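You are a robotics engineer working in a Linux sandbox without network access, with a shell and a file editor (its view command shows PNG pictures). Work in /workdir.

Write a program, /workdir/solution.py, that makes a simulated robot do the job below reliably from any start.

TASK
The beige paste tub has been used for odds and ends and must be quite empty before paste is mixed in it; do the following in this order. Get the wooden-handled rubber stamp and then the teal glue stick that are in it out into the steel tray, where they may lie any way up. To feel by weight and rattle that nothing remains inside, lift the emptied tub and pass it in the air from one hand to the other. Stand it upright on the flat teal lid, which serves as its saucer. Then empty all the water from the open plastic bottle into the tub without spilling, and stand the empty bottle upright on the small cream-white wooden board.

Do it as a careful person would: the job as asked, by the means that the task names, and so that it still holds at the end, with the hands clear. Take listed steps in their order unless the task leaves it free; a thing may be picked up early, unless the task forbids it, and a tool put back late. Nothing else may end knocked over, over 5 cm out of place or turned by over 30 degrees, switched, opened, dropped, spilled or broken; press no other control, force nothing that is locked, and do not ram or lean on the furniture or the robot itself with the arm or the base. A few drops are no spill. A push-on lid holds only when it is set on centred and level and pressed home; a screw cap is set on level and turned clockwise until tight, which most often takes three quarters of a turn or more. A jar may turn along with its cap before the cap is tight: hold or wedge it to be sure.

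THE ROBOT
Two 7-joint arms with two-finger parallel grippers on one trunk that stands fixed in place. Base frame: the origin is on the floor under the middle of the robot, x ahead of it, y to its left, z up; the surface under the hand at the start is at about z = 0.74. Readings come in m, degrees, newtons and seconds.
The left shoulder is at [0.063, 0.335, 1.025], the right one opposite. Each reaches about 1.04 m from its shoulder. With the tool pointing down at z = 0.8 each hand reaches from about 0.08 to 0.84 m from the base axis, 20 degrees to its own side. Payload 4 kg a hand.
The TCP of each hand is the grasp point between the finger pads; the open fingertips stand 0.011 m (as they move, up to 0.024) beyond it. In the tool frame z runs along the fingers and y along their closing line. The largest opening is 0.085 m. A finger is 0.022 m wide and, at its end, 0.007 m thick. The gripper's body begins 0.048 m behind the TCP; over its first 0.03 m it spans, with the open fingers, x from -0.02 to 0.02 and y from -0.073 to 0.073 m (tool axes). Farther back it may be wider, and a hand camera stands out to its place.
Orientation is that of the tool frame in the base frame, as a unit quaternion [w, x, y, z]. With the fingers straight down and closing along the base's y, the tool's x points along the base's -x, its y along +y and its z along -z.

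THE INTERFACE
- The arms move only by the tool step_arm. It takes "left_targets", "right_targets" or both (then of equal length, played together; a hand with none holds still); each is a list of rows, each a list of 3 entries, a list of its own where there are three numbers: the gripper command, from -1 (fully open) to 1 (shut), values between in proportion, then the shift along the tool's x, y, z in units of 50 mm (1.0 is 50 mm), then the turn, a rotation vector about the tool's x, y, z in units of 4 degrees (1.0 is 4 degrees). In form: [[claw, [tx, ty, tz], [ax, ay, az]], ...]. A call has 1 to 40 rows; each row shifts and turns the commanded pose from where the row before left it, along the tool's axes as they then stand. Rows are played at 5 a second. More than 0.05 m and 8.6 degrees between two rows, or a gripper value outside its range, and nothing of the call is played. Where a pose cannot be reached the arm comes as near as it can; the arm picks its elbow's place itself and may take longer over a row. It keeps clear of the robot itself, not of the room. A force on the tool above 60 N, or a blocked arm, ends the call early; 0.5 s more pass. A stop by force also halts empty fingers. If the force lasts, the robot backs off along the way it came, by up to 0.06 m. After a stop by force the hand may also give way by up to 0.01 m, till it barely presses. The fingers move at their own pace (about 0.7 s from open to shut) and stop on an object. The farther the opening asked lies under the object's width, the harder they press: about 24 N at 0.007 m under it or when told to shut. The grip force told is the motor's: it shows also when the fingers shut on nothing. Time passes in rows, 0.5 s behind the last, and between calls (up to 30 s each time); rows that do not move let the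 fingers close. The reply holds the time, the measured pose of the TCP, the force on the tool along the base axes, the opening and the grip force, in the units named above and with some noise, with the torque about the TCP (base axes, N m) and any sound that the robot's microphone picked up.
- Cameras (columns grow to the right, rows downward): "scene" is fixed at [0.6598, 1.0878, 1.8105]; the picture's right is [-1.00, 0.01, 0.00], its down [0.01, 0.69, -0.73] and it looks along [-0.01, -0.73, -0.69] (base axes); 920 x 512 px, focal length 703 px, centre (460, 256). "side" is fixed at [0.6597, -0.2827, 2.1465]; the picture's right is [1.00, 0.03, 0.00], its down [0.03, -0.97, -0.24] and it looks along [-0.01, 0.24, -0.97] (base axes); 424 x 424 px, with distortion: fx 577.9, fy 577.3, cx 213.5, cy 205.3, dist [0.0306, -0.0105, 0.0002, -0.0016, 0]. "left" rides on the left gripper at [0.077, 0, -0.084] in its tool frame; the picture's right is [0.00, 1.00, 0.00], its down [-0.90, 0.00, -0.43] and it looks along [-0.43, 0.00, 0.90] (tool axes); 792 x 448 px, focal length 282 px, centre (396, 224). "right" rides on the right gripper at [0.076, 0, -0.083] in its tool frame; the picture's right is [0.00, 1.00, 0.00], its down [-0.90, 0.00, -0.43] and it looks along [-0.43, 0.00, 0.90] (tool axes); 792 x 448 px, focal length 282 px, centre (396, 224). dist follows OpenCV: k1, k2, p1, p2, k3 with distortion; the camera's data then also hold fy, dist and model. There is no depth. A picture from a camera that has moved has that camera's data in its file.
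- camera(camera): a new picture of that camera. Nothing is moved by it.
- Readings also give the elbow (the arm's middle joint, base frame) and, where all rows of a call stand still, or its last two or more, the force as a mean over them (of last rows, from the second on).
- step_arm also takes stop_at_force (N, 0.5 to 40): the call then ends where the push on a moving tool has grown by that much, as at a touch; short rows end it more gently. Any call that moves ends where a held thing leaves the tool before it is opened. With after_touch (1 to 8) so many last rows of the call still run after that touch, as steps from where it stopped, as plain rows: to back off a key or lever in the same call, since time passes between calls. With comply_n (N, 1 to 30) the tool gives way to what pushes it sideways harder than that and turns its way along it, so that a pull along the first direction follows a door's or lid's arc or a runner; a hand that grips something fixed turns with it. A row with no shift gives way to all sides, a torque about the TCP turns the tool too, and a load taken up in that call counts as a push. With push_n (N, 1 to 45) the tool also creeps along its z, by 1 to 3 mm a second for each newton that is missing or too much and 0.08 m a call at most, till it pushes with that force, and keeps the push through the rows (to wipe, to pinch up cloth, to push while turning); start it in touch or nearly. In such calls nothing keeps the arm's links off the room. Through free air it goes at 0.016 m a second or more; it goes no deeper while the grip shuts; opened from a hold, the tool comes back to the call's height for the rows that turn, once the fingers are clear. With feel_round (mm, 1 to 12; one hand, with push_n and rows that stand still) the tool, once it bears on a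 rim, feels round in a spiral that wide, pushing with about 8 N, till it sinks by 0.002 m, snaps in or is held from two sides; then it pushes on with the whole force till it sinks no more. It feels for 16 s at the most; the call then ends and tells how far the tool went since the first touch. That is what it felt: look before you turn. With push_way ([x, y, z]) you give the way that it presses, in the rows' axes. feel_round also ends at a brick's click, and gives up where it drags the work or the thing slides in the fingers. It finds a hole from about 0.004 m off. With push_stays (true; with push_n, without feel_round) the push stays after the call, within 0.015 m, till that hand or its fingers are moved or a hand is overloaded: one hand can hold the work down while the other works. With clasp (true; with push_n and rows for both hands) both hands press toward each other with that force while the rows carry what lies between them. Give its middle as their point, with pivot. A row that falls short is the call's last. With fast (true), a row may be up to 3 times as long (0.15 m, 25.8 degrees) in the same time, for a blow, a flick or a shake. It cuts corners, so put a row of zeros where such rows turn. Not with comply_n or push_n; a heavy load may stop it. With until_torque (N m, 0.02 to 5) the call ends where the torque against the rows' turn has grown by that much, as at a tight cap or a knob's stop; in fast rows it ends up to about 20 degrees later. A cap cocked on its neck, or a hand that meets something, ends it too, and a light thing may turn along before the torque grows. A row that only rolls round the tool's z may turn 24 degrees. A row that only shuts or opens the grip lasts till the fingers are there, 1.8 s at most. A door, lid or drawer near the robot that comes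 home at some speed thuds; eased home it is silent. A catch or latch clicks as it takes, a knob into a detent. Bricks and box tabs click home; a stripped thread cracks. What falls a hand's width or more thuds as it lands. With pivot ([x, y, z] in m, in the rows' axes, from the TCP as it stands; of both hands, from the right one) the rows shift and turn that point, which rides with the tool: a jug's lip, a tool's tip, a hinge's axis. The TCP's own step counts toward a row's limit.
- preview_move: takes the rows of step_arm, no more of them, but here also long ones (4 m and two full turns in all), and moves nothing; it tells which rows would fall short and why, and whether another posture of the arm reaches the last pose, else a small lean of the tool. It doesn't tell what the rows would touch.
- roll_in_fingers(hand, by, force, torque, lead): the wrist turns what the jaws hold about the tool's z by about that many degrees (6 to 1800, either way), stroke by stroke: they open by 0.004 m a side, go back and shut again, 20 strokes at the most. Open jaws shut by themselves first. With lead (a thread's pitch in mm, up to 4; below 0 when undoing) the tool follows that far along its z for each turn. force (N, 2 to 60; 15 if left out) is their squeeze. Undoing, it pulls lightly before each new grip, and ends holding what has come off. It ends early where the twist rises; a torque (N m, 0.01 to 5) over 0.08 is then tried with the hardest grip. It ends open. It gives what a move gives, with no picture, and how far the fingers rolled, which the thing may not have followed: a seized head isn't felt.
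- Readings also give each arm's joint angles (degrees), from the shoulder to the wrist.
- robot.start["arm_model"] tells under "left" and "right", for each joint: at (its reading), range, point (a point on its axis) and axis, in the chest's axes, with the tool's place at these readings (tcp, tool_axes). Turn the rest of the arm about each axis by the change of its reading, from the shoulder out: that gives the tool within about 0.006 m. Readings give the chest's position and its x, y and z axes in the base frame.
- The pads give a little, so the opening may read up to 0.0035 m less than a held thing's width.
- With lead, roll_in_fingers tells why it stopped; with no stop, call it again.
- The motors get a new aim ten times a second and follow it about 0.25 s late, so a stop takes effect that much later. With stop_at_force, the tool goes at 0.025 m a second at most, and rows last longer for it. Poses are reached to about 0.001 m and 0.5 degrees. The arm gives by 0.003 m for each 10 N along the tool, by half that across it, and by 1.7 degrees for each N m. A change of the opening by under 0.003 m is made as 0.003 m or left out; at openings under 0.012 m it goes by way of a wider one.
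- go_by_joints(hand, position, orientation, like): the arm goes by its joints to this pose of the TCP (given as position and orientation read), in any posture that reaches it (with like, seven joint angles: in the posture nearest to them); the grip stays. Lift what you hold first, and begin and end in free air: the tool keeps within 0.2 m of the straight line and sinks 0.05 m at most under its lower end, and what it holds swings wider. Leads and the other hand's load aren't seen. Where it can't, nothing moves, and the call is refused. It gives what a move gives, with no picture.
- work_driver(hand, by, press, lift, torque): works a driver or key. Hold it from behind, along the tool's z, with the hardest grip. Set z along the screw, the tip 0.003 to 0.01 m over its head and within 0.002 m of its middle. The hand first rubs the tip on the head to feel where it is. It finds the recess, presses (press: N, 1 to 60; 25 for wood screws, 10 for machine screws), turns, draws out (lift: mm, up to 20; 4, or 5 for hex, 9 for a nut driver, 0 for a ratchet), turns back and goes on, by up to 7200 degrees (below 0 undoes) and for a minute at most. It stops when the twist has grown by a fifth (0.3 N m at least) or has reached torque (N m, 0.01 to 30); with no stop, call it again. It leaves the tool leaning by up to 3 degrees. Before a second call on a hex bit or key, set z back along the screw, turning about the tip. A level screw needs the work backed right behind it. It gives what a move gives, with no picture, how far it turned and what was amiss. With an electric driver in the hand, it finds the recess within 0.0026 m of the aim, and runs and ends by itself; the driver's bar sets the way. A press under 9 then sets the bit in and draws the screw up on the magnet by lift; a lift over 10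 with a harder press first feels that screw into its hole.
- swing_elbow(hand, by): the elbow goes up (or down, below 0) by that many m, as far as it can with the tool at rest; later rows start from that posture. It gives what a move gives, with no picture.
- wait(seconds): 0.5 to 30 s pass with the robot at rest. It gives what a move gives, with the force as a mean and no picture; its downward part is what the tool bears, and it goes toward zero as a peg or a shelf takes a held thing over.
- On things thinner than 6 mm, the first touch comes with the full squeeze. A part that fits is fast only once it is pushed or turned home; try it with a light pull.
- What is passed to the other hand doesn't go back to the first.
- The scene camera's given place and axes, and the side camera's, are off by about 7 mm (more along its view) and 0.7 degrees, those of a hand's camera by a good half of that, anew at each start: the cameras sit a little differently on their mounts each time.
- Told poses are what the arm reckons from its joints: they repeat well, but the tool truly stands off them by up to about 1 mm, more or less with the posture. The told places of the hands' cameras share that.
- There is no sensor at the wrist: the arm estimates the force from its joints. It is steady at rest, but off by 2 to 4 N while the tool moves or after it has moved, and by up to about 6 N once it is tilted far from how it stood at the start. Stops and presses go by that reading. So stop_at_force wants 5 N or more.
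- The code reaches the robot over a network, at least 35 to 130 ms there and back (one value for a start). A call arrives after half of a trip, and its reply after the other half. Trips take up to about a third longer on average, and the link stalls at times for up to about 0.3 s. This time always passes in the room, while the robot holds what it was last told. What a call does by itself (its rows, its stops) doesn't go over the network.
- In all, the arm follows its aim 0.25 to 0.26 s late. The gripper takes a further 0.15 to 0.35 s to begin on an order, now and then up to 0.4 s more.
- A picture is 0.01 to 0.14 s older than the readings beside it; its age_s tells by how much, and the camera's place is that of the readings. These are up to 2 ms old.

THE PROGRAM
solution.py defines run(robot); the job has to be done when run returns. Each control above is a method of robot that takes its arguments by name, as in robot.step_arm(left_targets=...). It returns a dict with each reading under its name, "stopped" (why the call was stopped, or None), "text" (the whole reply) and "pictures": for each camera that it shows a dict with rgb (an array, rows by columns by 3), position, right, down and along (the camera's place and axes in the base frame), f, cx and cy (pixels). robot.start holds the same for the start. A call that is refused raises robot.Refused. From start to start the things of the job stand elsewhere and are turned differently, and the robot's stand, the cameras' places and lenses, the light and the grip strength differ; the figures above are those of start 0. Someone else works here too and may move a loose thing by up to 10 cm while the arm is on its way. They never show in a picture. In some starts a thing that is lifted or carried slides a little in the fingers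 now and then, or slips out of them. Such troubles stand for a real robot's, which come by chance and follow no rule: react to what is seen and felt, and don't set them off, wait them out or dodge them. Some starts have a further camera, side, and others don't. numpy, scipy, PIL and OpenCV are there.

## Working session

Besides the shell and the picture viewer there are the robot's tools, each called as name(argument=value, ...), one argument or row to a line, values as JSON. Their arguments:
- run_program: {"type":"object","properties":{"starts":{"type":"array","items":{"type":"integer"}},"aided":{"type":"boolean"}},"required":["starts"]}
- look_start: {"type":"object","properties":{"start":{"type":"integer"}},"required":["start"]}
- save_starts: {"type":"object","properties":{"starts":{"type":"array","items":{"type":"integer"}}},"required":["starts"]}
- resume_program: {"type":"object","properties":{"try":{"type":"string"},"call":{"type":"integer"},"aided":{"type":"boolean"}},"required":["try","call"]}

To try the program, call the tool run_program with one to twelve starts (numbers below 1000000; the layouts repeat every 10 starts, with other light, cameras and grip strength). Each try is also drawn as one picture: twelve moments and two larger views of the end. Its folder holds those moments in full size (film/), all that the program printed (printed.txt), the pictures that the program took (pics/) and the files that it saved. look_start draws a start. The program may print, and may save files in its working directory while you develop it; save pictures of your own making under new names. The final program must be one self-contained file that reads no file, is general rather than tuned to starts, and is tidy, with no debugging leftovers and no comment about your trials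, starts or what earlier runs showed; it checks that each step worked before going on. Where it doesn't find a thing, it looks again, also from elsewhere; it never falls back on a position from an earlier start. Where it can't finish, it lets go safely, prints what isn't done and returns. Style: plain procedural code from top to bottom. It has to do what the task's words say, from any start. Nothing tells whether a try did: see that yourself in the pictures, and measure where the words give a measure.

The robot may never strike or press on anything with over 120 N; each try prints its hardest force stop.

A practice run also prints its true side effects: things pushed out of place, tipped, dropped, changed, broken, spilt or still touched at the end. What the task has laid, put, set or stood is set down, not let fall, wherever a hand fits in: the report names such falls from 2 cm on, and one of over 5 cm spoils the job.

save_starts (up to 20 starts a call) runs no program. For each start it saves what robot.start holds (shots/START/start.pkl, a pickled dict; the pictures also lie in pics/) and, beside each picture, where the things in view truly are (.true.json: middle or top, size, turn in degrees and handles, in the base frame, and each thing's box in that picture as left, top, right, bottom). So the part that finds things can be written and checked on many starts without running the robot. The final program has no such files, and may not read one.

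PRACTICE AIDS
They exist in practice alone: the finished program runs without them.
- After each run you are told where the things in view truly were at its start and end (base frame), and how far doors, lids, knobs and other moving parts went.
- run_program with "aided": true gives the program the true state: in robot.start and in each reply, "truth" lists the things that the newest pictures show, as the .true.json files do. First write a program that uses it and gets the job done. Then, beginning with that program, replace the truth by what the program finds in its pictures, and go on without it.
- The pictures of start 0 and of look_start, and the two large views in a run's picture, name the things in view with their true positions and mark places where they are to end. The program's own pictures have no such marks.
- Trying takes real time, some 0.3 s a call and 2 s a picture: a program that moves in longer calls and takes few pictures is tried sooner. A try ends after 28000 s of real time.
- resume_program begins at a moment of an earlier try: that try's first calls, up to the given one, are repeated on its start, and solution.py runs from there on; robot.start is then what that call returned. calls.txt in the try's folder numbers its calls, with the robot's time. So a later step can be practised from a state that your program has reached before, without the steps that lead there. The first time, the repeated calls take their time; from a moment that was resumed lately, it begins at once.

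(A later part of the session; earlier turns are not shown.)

```bash
cd /workdir && ls && wc -l src/*.py && ls runs | tail -20 && ls runs/014_start100 && cat runs/014_start100/printed.txt | tail -20 | cut -c1-300; cat runs/014_start100/calls.txt | cut -c1-200; tail -20 runs/014_start100/out.txt | cut -c1-200
```

```text
__pycache__
an1.py
an2.py
an3.py
an4.py
an5.py
base.py
cal008.pkl
dev.py
dump.py
ex1.py
ex2.py
ex3.py
ex4.py
ex5.py
ex5b.py
ex6.py
ex6b.py
ex7.py
m.py
mk.sh
mont.py
o0.txt
o1.txt
pics
runs
shots
solution.py
src
src_old
start0
summ.py
t1.py
t10.py
t11.py
t12.py
t13.py
t14.py
t15.py
t16.py
t17.py
t2.py
t3.py
t4.py
t5.py
t6.py
t7.py
t8.py
t9.py
u1.py
u10.py
u11.py
u12.py
u2.py
u3.py
u4.py
u5.py
u6.py
u7.py
u8.py
u9.py
v
  273 src/a_kin.py
   90 src/b_move.py
  192 src/c_plan.py
   71 src/d_see.py
   54 src/d_zcal.py
   33 src/dbg.py
  253 src/e_fit.py
  172 src/f_find.py
  408 src/g_job.py
   68 src/log.py
 1614 total
011_start27
011_start29
012_start24
013_start31
013_start32
013_start33
013_start35
013_start36
013_start37
013_start38
014_start100
014_start101
014_start102
014_start103
014_start104
014_start105
014_start106
014_start107
014_start108
014_start109
calls.txt
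film
film.png
out.txt
pics
printed.txt
solution.py
1 3.1 s step_arm
2 6.1 s step_arm
3 6.1 s camera
4 6.2 s camera
5 9.1 s step_arm
6 12.1 s step_arm
7 12.1 s camera
8 12.2 s camera
[8 t12 c3]   find lid True [0.423, -0.109, 0.74] 0d q0.94
[8 t12 c8]   find tray True [0.465, 0.216, 0.74] 0d q0.70
[8 t12 c12]   find board True [0.956, 0.233, 0.74] 0d q0.96
[8 t12 c14]   find tub True [0.611, -0.071, 0.74] 0d q0.79
[8 t12 c17]   find bottle True [0.66, -0.219, 0.74] 0d q0.56
[8 t12 c24]   find glue True [0.581, -0.097, 0.839] 0d q0.65
```

```bash
cd /workdir && cat src/a_kin.py src/b_move.py
```

```text
"""Empty the paste tub, pass it from hand to hand onto its lid, fill it and put the bottle away."""
import itertools

import cv2
import numpy as np
from scipy.optimize import least_squares
from scipy.spatial.transform import Rotation

# Sizes of the things, in metres.
TABLE = 0.74
TUB_HEIGHT, TUB_RIM, TUB_FOOT = 0.075, 0.0535, 0.046
LID_RADIUS, LID_HEIGHT = 0.057, 0.013
BOTTLE_RADIUS, BOTTLE_HEIGHT, MOUTH_RADIUS = 0.032, 0.213, 0.013
BOARD_SIZE, BOARD_HEIGHT = (0.26, 0.12), 0.008
TRAY_SIZE, TRAY_HEIGHT, TRAY_FLOOR = (0.275, 0.15), 0.027, 0.004
STAMP_SIZE, KNOB_RADIUS, KNOB_HEIGHT = (0.062, 0.032), 0.016, 0.062
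GLUE_RADIUS, GLUE_LENGTH = 0.0125, 0.097
FULL_OPENING = 0.0853

# The openings that the fingers may read while they hold each thing.
WIDTHS = {"stamp": (0.012, 0.038), "glue": (0.018, 0.03), "tub": (0.0025, 0.013), "bottle": (0.05, 0.07)}

HANDS = ("left", "right")
OTHER = {"left": "right", "right": "left"}
UP = np.array([0.0, 0.0, 1.0])

state = {}


class Trouble(Exception):
    """A step could not be done."""


class NoWay(Trouble):
    """A hand finds no way to where it should go."""


# ---------------------------------------------------------------- geometry

def unit(v):
    v = np.asarray(v, float)
    return v / np.maximum(np.linalg.norm(v, axis=-1, keepdims=True), 1e-12)


def heading(degrees):
    a = np.radians(degrees)
    return np.stack([np.cos(a), np.sin(a), np.zeros_like(a)], -1)


def bearing(v):
    return np.degrees(np.arctan2(v[..., 1], v[..., 0]))


def angle_between(a, b):
    return np.degrees(np.arccos(np.clip(np.sum(unit(a) * unit(b), -1), -1, 1)))


def turn(axis, degrees):
    return Rotation.from_rotvec(unit(axis) * np.radians(degrees)).as_matrix()


def swing(a, b):
    """The smallest turn that takes direction a to direction b."""
    return turn(np.cross(a, b) + [1e-12, 0, 0], angle_between(a, b))


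def frame(rotation, position):
    pose = np.eye(4)
    pose[:3, :3], pose[:3, 3] = rotation, position
    return pose


def tool(position, yaw, pitch, roll=0.0):
    """Tool pose pointing toward yaw and pitch degrees below level, the camera on top at no roll."""
    level = np.array([[0, 0, 1.0], [0, -1, 0], [1, 0, 0]])
    return frame(turn(UP, yaw) @ turn([0, 1, 0], pitch) @ level @ turn(UP, roll), position)


def shifted(pose, by):
    pose = np.array(pose)
    pose[..., :3, 3] += by
    return pose


def backed(pose, distance):
    return shifted(pose, -distance * pose[..., :3, 2])


def raised(pose, height):
    pose = np.array(pose)
    pose[..., 2, 3] = np.maximum(pose[..., 2, 3], height)
    return pose


def place(pose, points):
    return np.asarray(points) @ np.swapaxes(pose[..., :3, :3], -1, -2) + (
        pose[..., :3, 3] if np.ndim(points) == 1 else pose[..., None, :3, 3])


def local(pose, points):
    return (np.asarray(points) - pose[:3, 3]) @ pose[:3, :3]


def between(a, b, step, step_degrees):
    """Evenly spaced poses after a up to b; both may be stacks of poses."""
    a, b = np.broadcast_arrays(a, b)
    spin = Rotation.from_matrix(np.swapaxes(a[..., :3, :3], -1, -2) @ b[..., :3, :3]).as_rotvec()
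    shift = b[..., :3, 3] - a[..., :3, 3]
    count = int(np.ceil(max(1e-6, np.linalg.norm(shift, axis=-1).max() / step,
                            np.degrees(np.linalg.norm(spin, axis=-1).max()) / step_degrees)))
    poses = []
    for k in range(1, count + 1):
        pose = shifted(a, shift * k / count)
        pose[..., :3, :3] = a[..., :3, :3] @ Rotation.from_rotvec(spin * k / count).as_matrix()
        poses.append(pose)
    return poses


def through(pose, route, step, step_degrees):
    """Evenly spaced poses on straight lines from a pose through those of a route."""
    poses = [pose]
    for goal in np.reshape(route, (-1, 4, 4)):
        poses += between(poses[-1], goal, step, step_degrees)
    return np.array(poses[1:])


def apart(a, b):
    return np.linalg.norm(a[..., :3, 3] - b[..., :3, 3], axis=-1)


def tilt_of(pose):
    return angle_between(pose[:3, 2], UP)


# ---------------------------------------------------------------- arm model

def load_arm_models(start):
    chest = frame(np.array(start["chest axes"]).T, start["chest position"])
    state["arm"] = {}
    for hand in HANDS:
        model = start["arm_model"][hand]
        axes = unit(np.array(model["axis"]) @ chest[:3, :3].T)
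        state["arm"][hand] = {
            "at": np.array(model["at"]), "range": np.array(model["range"]), "axes": axes,
            "cross": np.array([np.cross(np.eye(3), a) for a in axes]),
            "points": place(chest, np.array(model["point"])),
            "tool": chest @ frame(Rotation.from_matrix(np.array(model["tool_axes"]).T).as_matrix(), model["tcp"])}


def forward(hand, joints):
    """Tool poses, joint points and joint axes for a stack of joint angles."""
    arm = state["arm"][hand]
    angles = np.radians(joints - arm["at"])[..., None, None]
    turns = np.eye(3) + np.sin(angles) * arm["cross"] + (1 - np.cos(angles)) * (arm["cross"] @ arm["cross"])
    pose = np.tile(np.eye(4), (len(joints), 1, 1))
    link = pose.copy()
    points, axes = np.empty((len(joints), 7, 3)), np.empty((len(joints), 7, 3))
    for k, point in enumerate(arm["points"]):
        points[:, k] = pose[:, :3, :3] @ point + pose[:, :3, 3]
        axes[:, k] = pose[:, :3, :3] @ arm["axes"][k]
        link[:, :3, :3], link[:, :3, 3] = turns[:, k], point - turns[:, k] @ point
        pose = pose @ link
    return pose @ arm["tool"], points, axes


def inverse(hand, goals, joints, rounds):
    """Least-motion joint angles for a stack of tool poses, and by how much each falls short."""
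    low, high = state["arm"][hand]["range"].T
    for k in range(rounds + 1):
        pose, points, axes = forward(hand, joints)
        spin = Rotation.from_matrix(goals[..., :3, :3] @ np.swapaxes(pose[:, :3, :3], 1, 2)).as_rotvec()
        error = np.hstack([goals[..., :3, 3] - pose[:, :3, 3], 0.3 * spin])
        miss = np.linalg.norm(error, axis=1)
        if k == rounds or miss.max() < 2e-4:
            return joints, miss
        error *= np.minimum(1, 0.1 / np.maximum(miss, 1e-9))[:, None]
        jacobian = np.concatenate([np.cross(axes, pose[:, None, :3, 3] - points), 0.3 * axes], 2)
        gram = np.swapaxes(jacobian, 1, 2) @ jacobian + 2e-4 * np.eye(6)
        step = (jacobian @ np.linalg.solve(gram, error[..., None]))[..., 0]
        joints = np.clip(joints + np.degrees(step), low, high)


def seed_postures(hand, goals):
    """Elbow-up postures for each goal: three swings of the elbow, the wrist bent either way."""
    side = 1 if hand == "right" else -1
    shoulder = state["arm"][hand]["points"][1]
    aim = side * bearing(backed(goals, 0.31)[:, :3, 3] - shoulder)
    seeds = []
    for elbow, flip in itertools.product((0, 25, -25), (0, 1)):
        joints = np.tile([0.0, 40, -elbow, 80, 0, 45, 0], (len(goals), 1))
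        joints[:, 0] = aim - elbow
        joints = inverse(hand, goals, joints, 40)[0] if not flip else flipped(hand, goals, seeds[-1])
        seeds.append(joints)
    return np.concatenate(seeds), np.tile(np.arange(len(goals)), len(seeds))


def flipped(hand, goals, joints):
    joints = joints.copy()
    joints[:, [4, 6]] = joints[:, [4, 6]] % 360 - 180
    joints[:, 5] *= -1
    return inverse(hand, goals, joints, 15)[0]


# ---------------------------------------------------------------- clearances

def fingertip(opening):
    """How far the fingertips stand beyond the TCP."""
    return np.sqrt(0.0575 ** 2 - (0.037 - (FULL_OPENING - opening) / 2) ** 2) - 0.033


def hand_balls(opening):
    """The hand as balls (x, y, z, radius) in the tool frame; the first PAD_BALLS are the pads."""
    half, tip = opening / 2, fingertip(opening)
    shut = 0.8 * (1 - opening / FULL_OPENING)
    knuckle = np.array([0.0306 + 0.0317 * np.cos(shut - 0.12), -0.0835 + 0.0317 * np.sin(shut - 0.12)])
    bars = [((half + 0.004, tip - 0.004), (half + 0.004, tip - 0.028), 4, 0.007, 0.0045),
            ((half + 0.008, tip - 0.034), (half + 0.019, tip - 0.046), 2, 0.006, 0.008),
            ((half + 0.0256, tip - 0.051), knuckle, 4, 0.006, 0.008),
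            ((half + 0.0075, tip - 0.046), (0.0132, -0.0775), 3, 0.0125, 0.007)]
    balls = [(x, side * y, z, radius) for a, b, count, wide, radius in bars
             for y, z in np.linspace(a, b, count) for side in (-1, 1) for x in (-wide, wide)]
    balls += [(0, -0.018, -0.088, 0.027), (0, 0.018, -0.088, 0.027), (0, 0, -0.115, 0.04), (0, 0, -0.15, 0.042),
              (0, 0, -0.19, 0.046), (0, 0, -0.235, 0.046), (0, 0, -0.275, 0.048), (0, 0, -0.31, 0.058),
              (0.075, 0, -0.099, 0.025), (0.05, 0, -0.115, 0.018), (-0.038, 0, -0.097, 0.024),
              (0.056, -0.03, -0.14, 0.02), (0.056, 0, -0.14, 0.02), (0.056, 0.03, -0.14, 0.02)]
    return np.array(balls)


PAD_BALLS, FINGER_BALLS = 16, 52


def placed_balls(pose, balls):
    centres = place(pose, balls[:, :3])
    return np.concatenate([centres, np.broadcast_to(balls[:, 3:], centres.shape[:-1] + (1,))], -1)


def link_balls(points):
    """Upper arm and forearm as balls, for a stack of joint points."""
    centres = [points[:, a] + (points[:, b] - points[:, a]) * k
               for a, b, shares in ((1, 3, (0.4, 0.6, 0.8, 1)), (3, 5, (0.2, 0.4, 0.6, 0.8))) for k in shares]
    return np.concatenate([np.stack(centres, 1), np.full((len(points), len(centres), 1), 0.055)], -1)


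def rod(a, b, radius):
    """A rod with round ends, as balls."""
    count = int(np.linalg.norm(np.subtract(b, a)) / (0.6 * radius)) + 2
    return np.column_stack([np.linspace(a, b, count), np.full(count, radius)])


def gaps(balls, others):
    """For each ball, the gap to the nearest of the others."""
    a, b = balls[..., :3], others[..., :3]
    square = (a * a).sum(-1)[..., None] + (b * b).sum(-1)[..., None, :] - 2 * a @ np.swapaxes(b, -1, -2)
    return (np.sqrt(np.maximum(square, 0)) - others[..., None, :, 3]).min(-1) - balls[..., 3]


def tub_gaps(balls, tub):
    """For each ball, the gap to the wall of a tub with this pose (origin under its foot)."""
    points = local(tub, balls[..., :3])
    flat = np.stack([np.hypot(points[..., 0], points[..., 1]) - TUB_FOOT, points[..., 2]], -1)
    wall = np.array([TUB_RIM - TUB_FOOT, TUB_HEIGHT])
    along = np.clip(flat @ wall / (wall @ wall), 0, 1)
    return np.linalg.norm(flat - along[..., None] * wall, axis=-1) - balls[..., 3] - 0.001


def trunk_gaps(balls):
    """For each ball, the gap to the robot's own shelf, mast and arm bases."""
    points = balls[..., :3]
    shelf = np.linalg.norm(np.maximum(np.abs(points - [0.06, 0, 0.845]) - [0.085, 0.45, 0.03], 0), axis=-1)
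    mast = np.hypot(points[..., 0] - 0.04, points[..., 1]) - 0.03
    bases = np.linalg.norm([points[..., 0] - 0.06, np.abs(points[..., 1]) - 0.33,
                            np.maximum(points[..., 2] - 1.03, 0)], axis=0) - 0.055
    return np.minimum(np.minimum(shelf, mast), bases) - balls[..., 3]


# ---------------------------------------------------------------- talking to the robot

def call(control, **arguments):
    """Use a control, and keep track of the readings and of what the hands hold."""
    try:
        reply = getattr(state["robot"], control)(**arguments)
    except state["robot"].Refused as refusal:
        raise NoWay(f"{control} was refused: {refusal}") from None
    if "left_position" in reply:
        state["now"] = reply
        for hand, (name, grip) in list(state["held"].items()):
            if opening_of(hand) < WIDTHS[name][0]:
                del state["held"][hand]
                raise Trouble(f"the {name} has slipped out of the {hand} hand")
            state["things"][name] = pose_of(hand) @ grip
    return reply


def pose_of(hand):
    w, x, y, z = state["now"][hand + "_orientation"]
    return frame(Rotation.from_quat([x, y, z, w]).as_matrix(), state["now"][hand + "_position"])


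def joints_of(hand):
    return np.array(state["now"][hand + "_joint angles"])


def opening_of(hand):
    return state["now"][hand + "_gripper_width"]


def load_of(hand):
    return state["held"].get(hand, [None])[0]


def holder_of(name):
    return next((hand for hand in HANDS if load_of(hand) == name), None)


def claw(hand):
    return float(np.clip(1 - 2 * state["asked"][hand] / FULL_OPENING, -1, 1))


def set_opening(hand, opening):
    state["asked"][hand] = opening
    call("step_arm", **{hand + "_targets": [[claw(hand), [0, 0, 0], [0, 0, 0]]]})


def rows_through(hand, poses):
    rows, last = [], pose_of(hand)
    for pose in poses:
        spin = Rotation.from_matrix(last[:3, :3].T @ pose[:3, :3]).as_rotvec(degrees=True)
        rows.append([claw(hand), (local(last, pose[:3, 3]) / 0.05).tolist(), (spin / 4).tolist()])
        last = pose
    return rows


def glide(hand, route, step=0.03, step_degrees=6.0, **options):
    """Go along straight lines through the poses of a route. Returns why the hand stopped early, or None."""
    poses = through(pose_of(hand), route, step, step_degrees)
    rows = rows_through(hand, poses)
    for first in range(0, len(rows), 40):
        stopped = call("step_arm", **{hand + "_targets": rows[first:first + 40]}, **options)["stopped"]
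        if stopped:
            return stopped
        if apart(pose_of(hand), poses[:first + 40][-1]) > 0.012:
            return "it fell short"
    return None


def go(hand, route, step=0.03, step_degrees=6.0):
    stopped = glide(hand, route, step, step_degrees)
    if stopped:
        raise Trouble(f"the {hand} hand was stopped: {stopped}")


def touch_down(hand, expected):
    """Let a hand down gently till it bears on something, about at this pose. An early touch is tried twice."""
    likely = expected[2, 3]
    for _ in range(5):
        if not glide(hand, shifted(expected, -0.015 * UP), 0.002, 1, stop_at_force=5):
            break
        height = pose_of(hand)[2, 3]
        if height < likely + 0.005 and (likely == expected[2, 3] or height > likely - 0.002):
            return
        likely = max(height, expected[2, 3])
        go(hand, shifted(pose_of(hand), 0.004 * UP))
    raise Trouble(f"the {hand} hand feels nothing under it")
```

```bash
cd /workdir && cat src/c_plan.py src/d_see.py src/d_zcal.py
```

```text
# ---------------------------------------------------------------- planning

SAFE_HEIGHT = 1.07
WRIST = 0.31

# How far a row goes, in m and degrees, while a thing is carried.
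PACES = {"bottle": (0.02, 4), "tub": (0.025, 6)}

# Each thing as balls in its own frame, whose origin is the middle of its foot.
SHAPES = {
    "bottle": np.vstack([rod([0, 0, 0.026], [0, 0, 0.135], 0.033), rod([0, 0, 0.162], [0, 0, 0.163], 0.026),
                         rod([0, 0, 0.183], [0, 0, 0.2], 0.017)]),
    "glue": rod([0, 0, 0.01], [0, 0, GLUE_LENGTH - 0.01], 0.0135),
    "stamp": np.vstack([rod([0, 0, 0.03], [0, 0, KNOB_HEIGHT], KNOB_RADIUS),
                        rod([-0.018, 0, 0.012], [0.018, 0, 0.012], 0.019)]),
    "tub": np.array([[*(radius * heading(a) + height * UP), 0.014] for a in range(0, 360, 30) for radius, height
                     in ((0.013, 0.012), (0.034, 0.012), (0.038, 0.038), (0.041, 0.064))])}


def arm_balls(hand):
    links = link_balls(forward(hand, joints_of(hand)[None])[1])[0]
    return np.vstack([placed_balls(pose_of(hand), hand_balls(opening_of(hand))), links])


def thing_balls(skip):
    return np.vstack([placed_balls(pose, SHAPES[name]) for name, pose in state["things"].items()
                      if name in SHAPES and name not in skip] + [[0, 0, 0, 0.1]])


def surroundings(hand, opening=None, skip=(), load=None, other=None, pinch=False):
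    """What a moving hand has to keep clear of. A load is a thing's name and its pose in the tool frame."""
    load = load or state["held"].get(hand)
    skip = [*skip, load and load[0]]
    return {"hand": hand_balls(opening_of(hand) if opening is None else opening),
            "load": placed_balls(load[1], SHAPES[load[0]]) if load else np.zeros((0, 4)),
            "other": arm_balls(OTHER[hand]) if other is None else other,
            "solid": thing_balls(skip + ["tub"]), "pinch": pinch,
            "tub": None if "tub" in skip else state["things"].get("tub")}


def room_for(poses, links, around):
    """How much room a stack of tool poses has: 1 is ample, 0 is none."""
    own = placed_balls(poses, np.vstack([around["hand"], around["load"]]))
    balls = np.concatenate([own, links], 1)
    is_finger = np.arange(balls.shape[1]) < FINGER_BALLS
    is_load = np.zeros(balls.shape[1], bool)
    is_load[len(around["hand"]):own.shape[1]] = True
    gap = gaps(balls, around["solid"])
    if around["tub"] is not None:
        to_tub = tub_gaps(balls, around["tub"])
        if around["pinch"]:
            to_tub[:, :PAD_BALLS] = 1
        gap = np.minimum(gap, to_tub)
    room = (gap + 0.003 * is_load) / np.where(is_finger | is_load, 0.006, 0.025)
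    back = np.linalg.norm(balls[..., :3] - poses[:, None, :3, 3], axis=-1)
    clutter = np.where(is_finger, 0, np.clip(0.3 * back, 0.02, 0.12))
    height = balls[..., 2] - balls[..., 3] - TABLE - clutter
    room = np.minimum(room, np.where(is_load, 1, height / np.where(is_finger, 0.003, 0.02)))
    room = np.minimum(room, gaps(balls, around["other"]) / np.where(back < 0.2, 0.02, 0.04))
    room[:, :own.shape[1]] = np.minimum(room[:, :own.shape[1]], trunk_gaps(own) / 0.04)
    return np.minimum(room.min(1), 1)


def room_for_hand(poses, around):
    return room_for(poses, np.zeros((len(poses), 0, 4)), around)


def ease(hand, joints, around):
    """Like room_for, for whole postures: also counts joint limits and a low elbow."""
    low, high = state["arm"][hand]["range"].T
    pose, points, _ = forward(hand, joints)
    limits = (np.minimum(joints - low, high - joints) - 2) / [20, 20, 20, 16, 22, 16, 22]
    elbow = (points[:, 3, 2] - 0.95) / 0.15
    return np.minimum.reduce([room_for(pose, link_balls(points), around), limits.min(1), elbow])


def follow(hand, joints, routes, around):
    """The least ease along each route from each posture, and the postures at the end."""
    joints, margin = np.array(joints, float), np.ones(len(joints))
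    last = forward(hand, joints)[0]
    for goal in np.swapaxes(routes, 0, 1):
        alive = np.flatnonzero(margin > 0)
        for poses in between(last[alive], goal[alive], 0.03, 8) if len(alive) else []:
            live = margin[alive] > 0
            if not live.any():
                break
            now = alive[live]
            joints[now], miss = inverse(hand, poses[live], joints[now], 6)
            margin[now] = np.where(miss > 0.003, -1, np.minimum(margin[now], ease(hand, joints[now], around)))
        last = goal
    return margin, joints


def gate(hand, poses, height=SAFE_HEIGHT):
    """Poses high over the things and in easy reach, from which these can be come at."""
    poses = raised(poses, height)
    wrist = backed(poses, WRIST)[..., :3, 3] - state["arm"][hand]["points"][1]
    out = np.linalg.norm(wrist[..., :2], axis=-1)
    wanted = np.clip(out, np.sqrt(np.maximum(0.36 ** 2 - wrist[..., 2] ** 2, 0.04)),
                     np.sqrt(np.maximum(0.68 ** 2 - wrist[..., 2] ** 2, 0.04)))
    return shifted(poses, unit(wrist * [1, 1, 0]) * (wanted - out)[..., None])


def strain(hand, poses, point):
    """How far beyond easy reach a point lies for a tool that slopes as in each of these poses."""
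    way, slope = point - state["arm"][hand]["points"][1], np.arcsin(np.clip(-poses[:, 2, 2], -1, 1))
    return np.maximum(np.hypot(np.hypot(*way[:2]) - WRIST * np.cos(slope), way[2] + WRIST * np.sin(slope)) - 0.67, 0)


def ways_to(hand, routes, around, by_joints=True):
    """All ways into these routes, as (score, route's index, lead-in, end posture), best first."""
    routes = np.asarray(routes)
    index = np.flatnonzero(room_for_hand(routes[:, -1], around) > 0)
    if not len(index):
        return []
    routes, now = routes[index], joints_of(hand)
    here = gate(hand, pose_of(hand))
    there = gate(hand, routes[:, 0])
    lifted = np.tile(raised(pose_of(hand), min(here[2, 3], pose_of(hand)[2, 3] + 0.06)), (len(routes), 1, 1))
    ways = []
    for cost, lead in ((0, []), (0.06, [lifted, np.tile(here, (len(routes), 1, 1)), there])):
        whole = np.concatenate([np.stack(lead, 1), routes], 1) if lead else routes
        margin, ends = follow(hand, np.tile(now, (len(routes), 1)), whole, around)
        ways += [(margin[k] - cost - 0.0003 * np.abs(ends[k] - now).max(), index[k],
                  {"glide": whole[k, :len(lead) + 1]}, ends[k]) for k in np.flatnonzero(margin > 0)]
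    if by_joints:
        cost = 0.6 if load_of(hand) else 0.2
        seeds, of = seed_postures(hand, there)
        margin, ends = follow(hand, seeds, routes[of], around)
        ways += [(margin[k] - cost - 0.0003 * np.abs(ends[k] - now).max(), index[of[k]],
                  {"joints": seeds[k], "glide": routes[of[k], :1]}, ends[k]) for k in np.flatnonzero(margin > 0)]
    return sorted(ways, key=lambda way: -way[0])


def best_ways(ways, liking):
    return sorted([(score + liking[k], k, lead, end) for score, k, lead, end in ways], key=lambda way: -way[0])


def change_posture(hand, joints):
    """Rise, then go by joints to a high posture, if that way is short and clear. Says whether it did."""
    pose, around = pose_of(hand), surroundings(hand)
    for height in (SAFE_HEIGHT, 1.2):
        ends = np.array([joints_of(hand), joints])
        high = gate(hand, forward(hand, ends)[0], height)
        ends = inverse(hand, high, ends, 30)[0]
        poses, points, _ = forward(hand, np.linspace(*ends, 40))
        astray = apart(poses[:, None], np.linspace(*high, 40)).min(1).max()
        sunk = high[:, 2, 3].min() - poses[:, 2, 3].min()
        if astray > 0.18 or sunk > 0.04 or room_for(poses, link_balls(points), around).min() < 0.5:
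            continue
        go(hand, [raised(pose, min(height, pose[2, 3] + 0.06)), high[0]])
        x, y, z, w = Rotation.from_matrix(high[1, :3, :3]).as_quat()
        stopped = call("go_by_joints", hand=hand, position=high[1, :3, 3].tolist(),
                       orientation=[w, x, y, z], like=ends[1].tolist())["stopped"]
        if stopped:
            raise Trouble(f"the {hand} hand was stopped: {stopped}")
        go(hand, forward(hand, joints[None])[0])
        return True
    return False


def enter(hand, ways, what):
    """Take the best way that works, up to the first pose of its route. Returns the route's index."""
    for _, index, lead, _ in ways:
        if "joints" not in lead or change_posture(hand, lead["joints"]):
            go(hand, lead["glide"], *PACES.get(load_of(hand), (0.035, 8)))
            return index
    raise NoWay(f"the {hand} hand finds no way to {what}")


def approach(hand, routes, liking, around, what):
    by_joints = load_of(hand) != "bottle" or state["poured"]
    return enter(hand, best_ways(ways_to(hand, routes, around, by_joints), liking), what)


def withdraw(hand):
    """Back an empty hand away from whatever is near it."""
    pose, around = pose_of(hand), surroundings(hand)
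    routes = [[shifted(pose, 0.01 * UP * first), shifted(backed(pose, back), 0.01 * UP * then)]
              for back, first, then in ((0.08, 0, 0), (0.08, 2, 2), (0, 0, 8))]
    room = [room_for_hand(through(pose, route, 0.005, 5), around).mean() for route in routes]
    glide(hand, routes[np.argmax(room)], 0.015)


def park(hand):
    """Bring an empty hand out of the way, high on its own side."""
    side = 1 if hand == "left" else -1
    routes = [[tool([0.4, 0.45 * side, 1.12], yaw * side, pitch)] for yaw in (-90, -60, -30) for pitch in (60, 40)]
    if apart(pose_of(hand), routes[0][0]) > 0.01:
        approach(hand, routes, np.zeros(len(routes)), surroundings(hand), "its place of rest")


# ---------------------------------------------------------------- pictures

CAMERAS = HANDS + ("scene",)
SPHERE = unit([v for v in itertools.product((-1, 0, 1), repeat=3) if any(v)])


def view_of(camera, picture):
    """A picture with its camera's pose, and what the robot hides of it."""
    rgb = np.ascontiguousarray(picture["rgb"])
    lens = np.array([[picture["f"], 0, picture["cx"] - 0.5], [0, picture["f"], picture["cy"] - 0.5], [0, 0, 1.0]])
    if "dist" in picture:
        rgb = cv2.undistort(rgb, lens, np.array(picture["dist"], float))
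    told = frame(np.column_stack([picture[k] for k in ("right", "down", "along")]), picture["position"])
    view = {"camera": camera, "rgb": rgb, "lens": lens, "told": told, "pose": told @ state["mount"][camera]}
    balls = np.vstack([arm_balls(hand)[:FINGER_BALLS + 2 if hand == camera else None] for hand in HANDS])
    view["robot"] = depth_of(view, balls + [0, 0, 0, 0.002]) - 0.015
    view["free"] = (view["robot"] > 8).astype(np.float32)
    return view


def depth_of(view, balls):
    """For each pixel, how far off the nearest of these balls is."""
    distances = np.linalg.norm(balls[:, :3] - view["pose"][:3, 3], axis=1)
    outlines = pixels(view, balls[:, None, :3] + balls[:, None, 3:] * SPHERE)
    depth = np.full(view["rgb"].shape[:2], 9, np.float32)
    for k in np.argsort(-distances):
        if np.abs(outlines[k]).max() < 5000:
            cv2.fillConvexPoly(depth, cv2.convexHull(np.round(outlines[k]).astype(np.int32)), distances[k])
    return depth


def look(camera):
    return view_of(camera, call("camera", camera=camera)["pictures"][camera])


def look_all():
    return [look(camera) for camera in CAMERAS]


def pixels(view, points):
    """Where points appear in a view; far outside it for those behind the camera."""
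    seen = local(view["pose"], points) @ view["lens"].T
    return np.where(seen[..., 2:] > 0.004, seen[..., :2] / np.maximum(seen[..., 2:], 0.004), -9999)


def rays(view, spots):
    return unit(np.concatenate([spots, np.ones_like(spots[..., :1])], -1)
                @ np.linalg.inv(view["lens"]).T @ view["pose"][:3, :3].T)


def on_level(view, spots, height):
    """The points at this height that these pixels show."""
    eye, ray = view["pose"][:3, 3], rays(view, spots)
    return eye + ray * ((height - eye[2]) / np.minimum(ray[..., 2], -1e-3))[..., None]


def sample(image, spots):
    """The image's values at these places, zero outside of it."""
    spots = np.asarray(spots, np.float32)
    flat = spots.reshape(-1, 2)
    flat = np.vstack([flat, np.zeros((256 - len(flat) % 256, 2), np.float32)]).reshape(-1, 256, 2)
    values = cv2.remap(image, flat, None, cv2.INTER_LINEAR)
    return values.reshape((-1,) + image.shape[2:])[:spots.size // 2].reshape(spots.shape[:-1] + image.shape[2:])


def grid(middle, half, step, height):
    """Level points around a place; the first index goes with x."""
    x, y = (middle[k] + np.arange(-half[k], half[k] + step / 2, step) for k in (0, 1))
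    return np.stack(np.broadcast_arrays(x[:, None], y[None], height), -1)


def table_pattern(view, points):
    """The table as seen from straight above, evened out in contrast, and where that is valid."""
    spots = pixels(view, points)
    grey = sample(np.log(view["rgb"].astype(np.float32).mean(2) + 20), spots)
    ray = points - view["pose"][:3, 3]
    sharp = (ray ** 2).sum(-1) / np.abs(ray[..., 2]) < 0.005 * view["lens"][0, 0]
    valid = cv2.erode(((sample(view["free"], spots) > 0.99) & sharp).astype(np.uint8), np.ones((25, 25)))
    detail = cv2.GaussianBlur(grey, (0, 0), 1.0) - cv2.GaussianBlur(grey, (0, 0), 5)
    detail /= np.sqrt(cv2.GaussianBlur(detail ** 2, (0, 0), 5)) + 0.004
    return np.clip(128 + 45 * detail, 0, 255).astype(np.uint8), valid


def table_matches(views):
    """For pairs of views, the pixels that show the same spots of the table."""
    points = grid((0.65, 0), (0.45, 0.66), 0.002, TABLE)
    patterns = [table_pattern(view, points) for view in views]
    matches = []
    for a, b in itertools.combinations(range(len(views)), 2):
        (first, valid_a), (second, valid_b) = patterns[a], patterns[b]
        here = cv2.goodFeaturesToTrack(first, 300, 0.1, 12, mask=valid_a & valid_b, blockSize=11)
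        if here is None:
            continue
        there, found, error = cv2.calcOpticalFlowPyrLK(first, second, here, None, winSize=(21, 21), maxLevel=2)
        good = (found[:, 0] > 0) & (error[:, 0] < 20) & (np.linalg.norm(there - here, axis=2)[:, 0] < 20)
        if good.any():
            matches.append([(views[k], pixels(views[k], sample(points, spots[good, 0])))
                            for k, spots in ((a, here), (b, there))])
    return matches


def calibrate(views):
    """Find how the cameras truly sit on their mounts, from what several views show of the table."""
    spread = np.array([[0.004] * 3 + [0.007] * 3] * 2 + [[0.008] * 3 + [0.012] * 3])

    def mount(values):
        for camera, row in zip(CAMERAS, values.reshape(3, 6) * spread):
            state["mount"][camera] = frame(Rotation.from_rotvec(row[3:]).as_matrix(), row[:3])
        for view in views:
            view["pose"] = view["told"] @ state["mount"][view["camera"]]

    def misfit(values, matches, noise):
        mount(values)
        off = np.vstack([on_level(*a, TABLE) - on_level(*b, TABLE) for a, b in matches] + [np.zeros(3)])[:, :2] / noise
        length = np.maximum(np.linalg.norm(off, axis=1, keepdims=True), 1e-9)
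        return np.concatenate([values, (off / length * np.sqrt(np.log1p(length ** 2))).ravel()])

    values = np.zeros(18)
    for noises in ((0.006, 0.002), (0.001, 0.0006)):
        matches = table_matches(views)
        for noise in noises:
            values = least_squares(misfit, values, args=(matches, noise), max_nfev=30).x
        mount(values)
```

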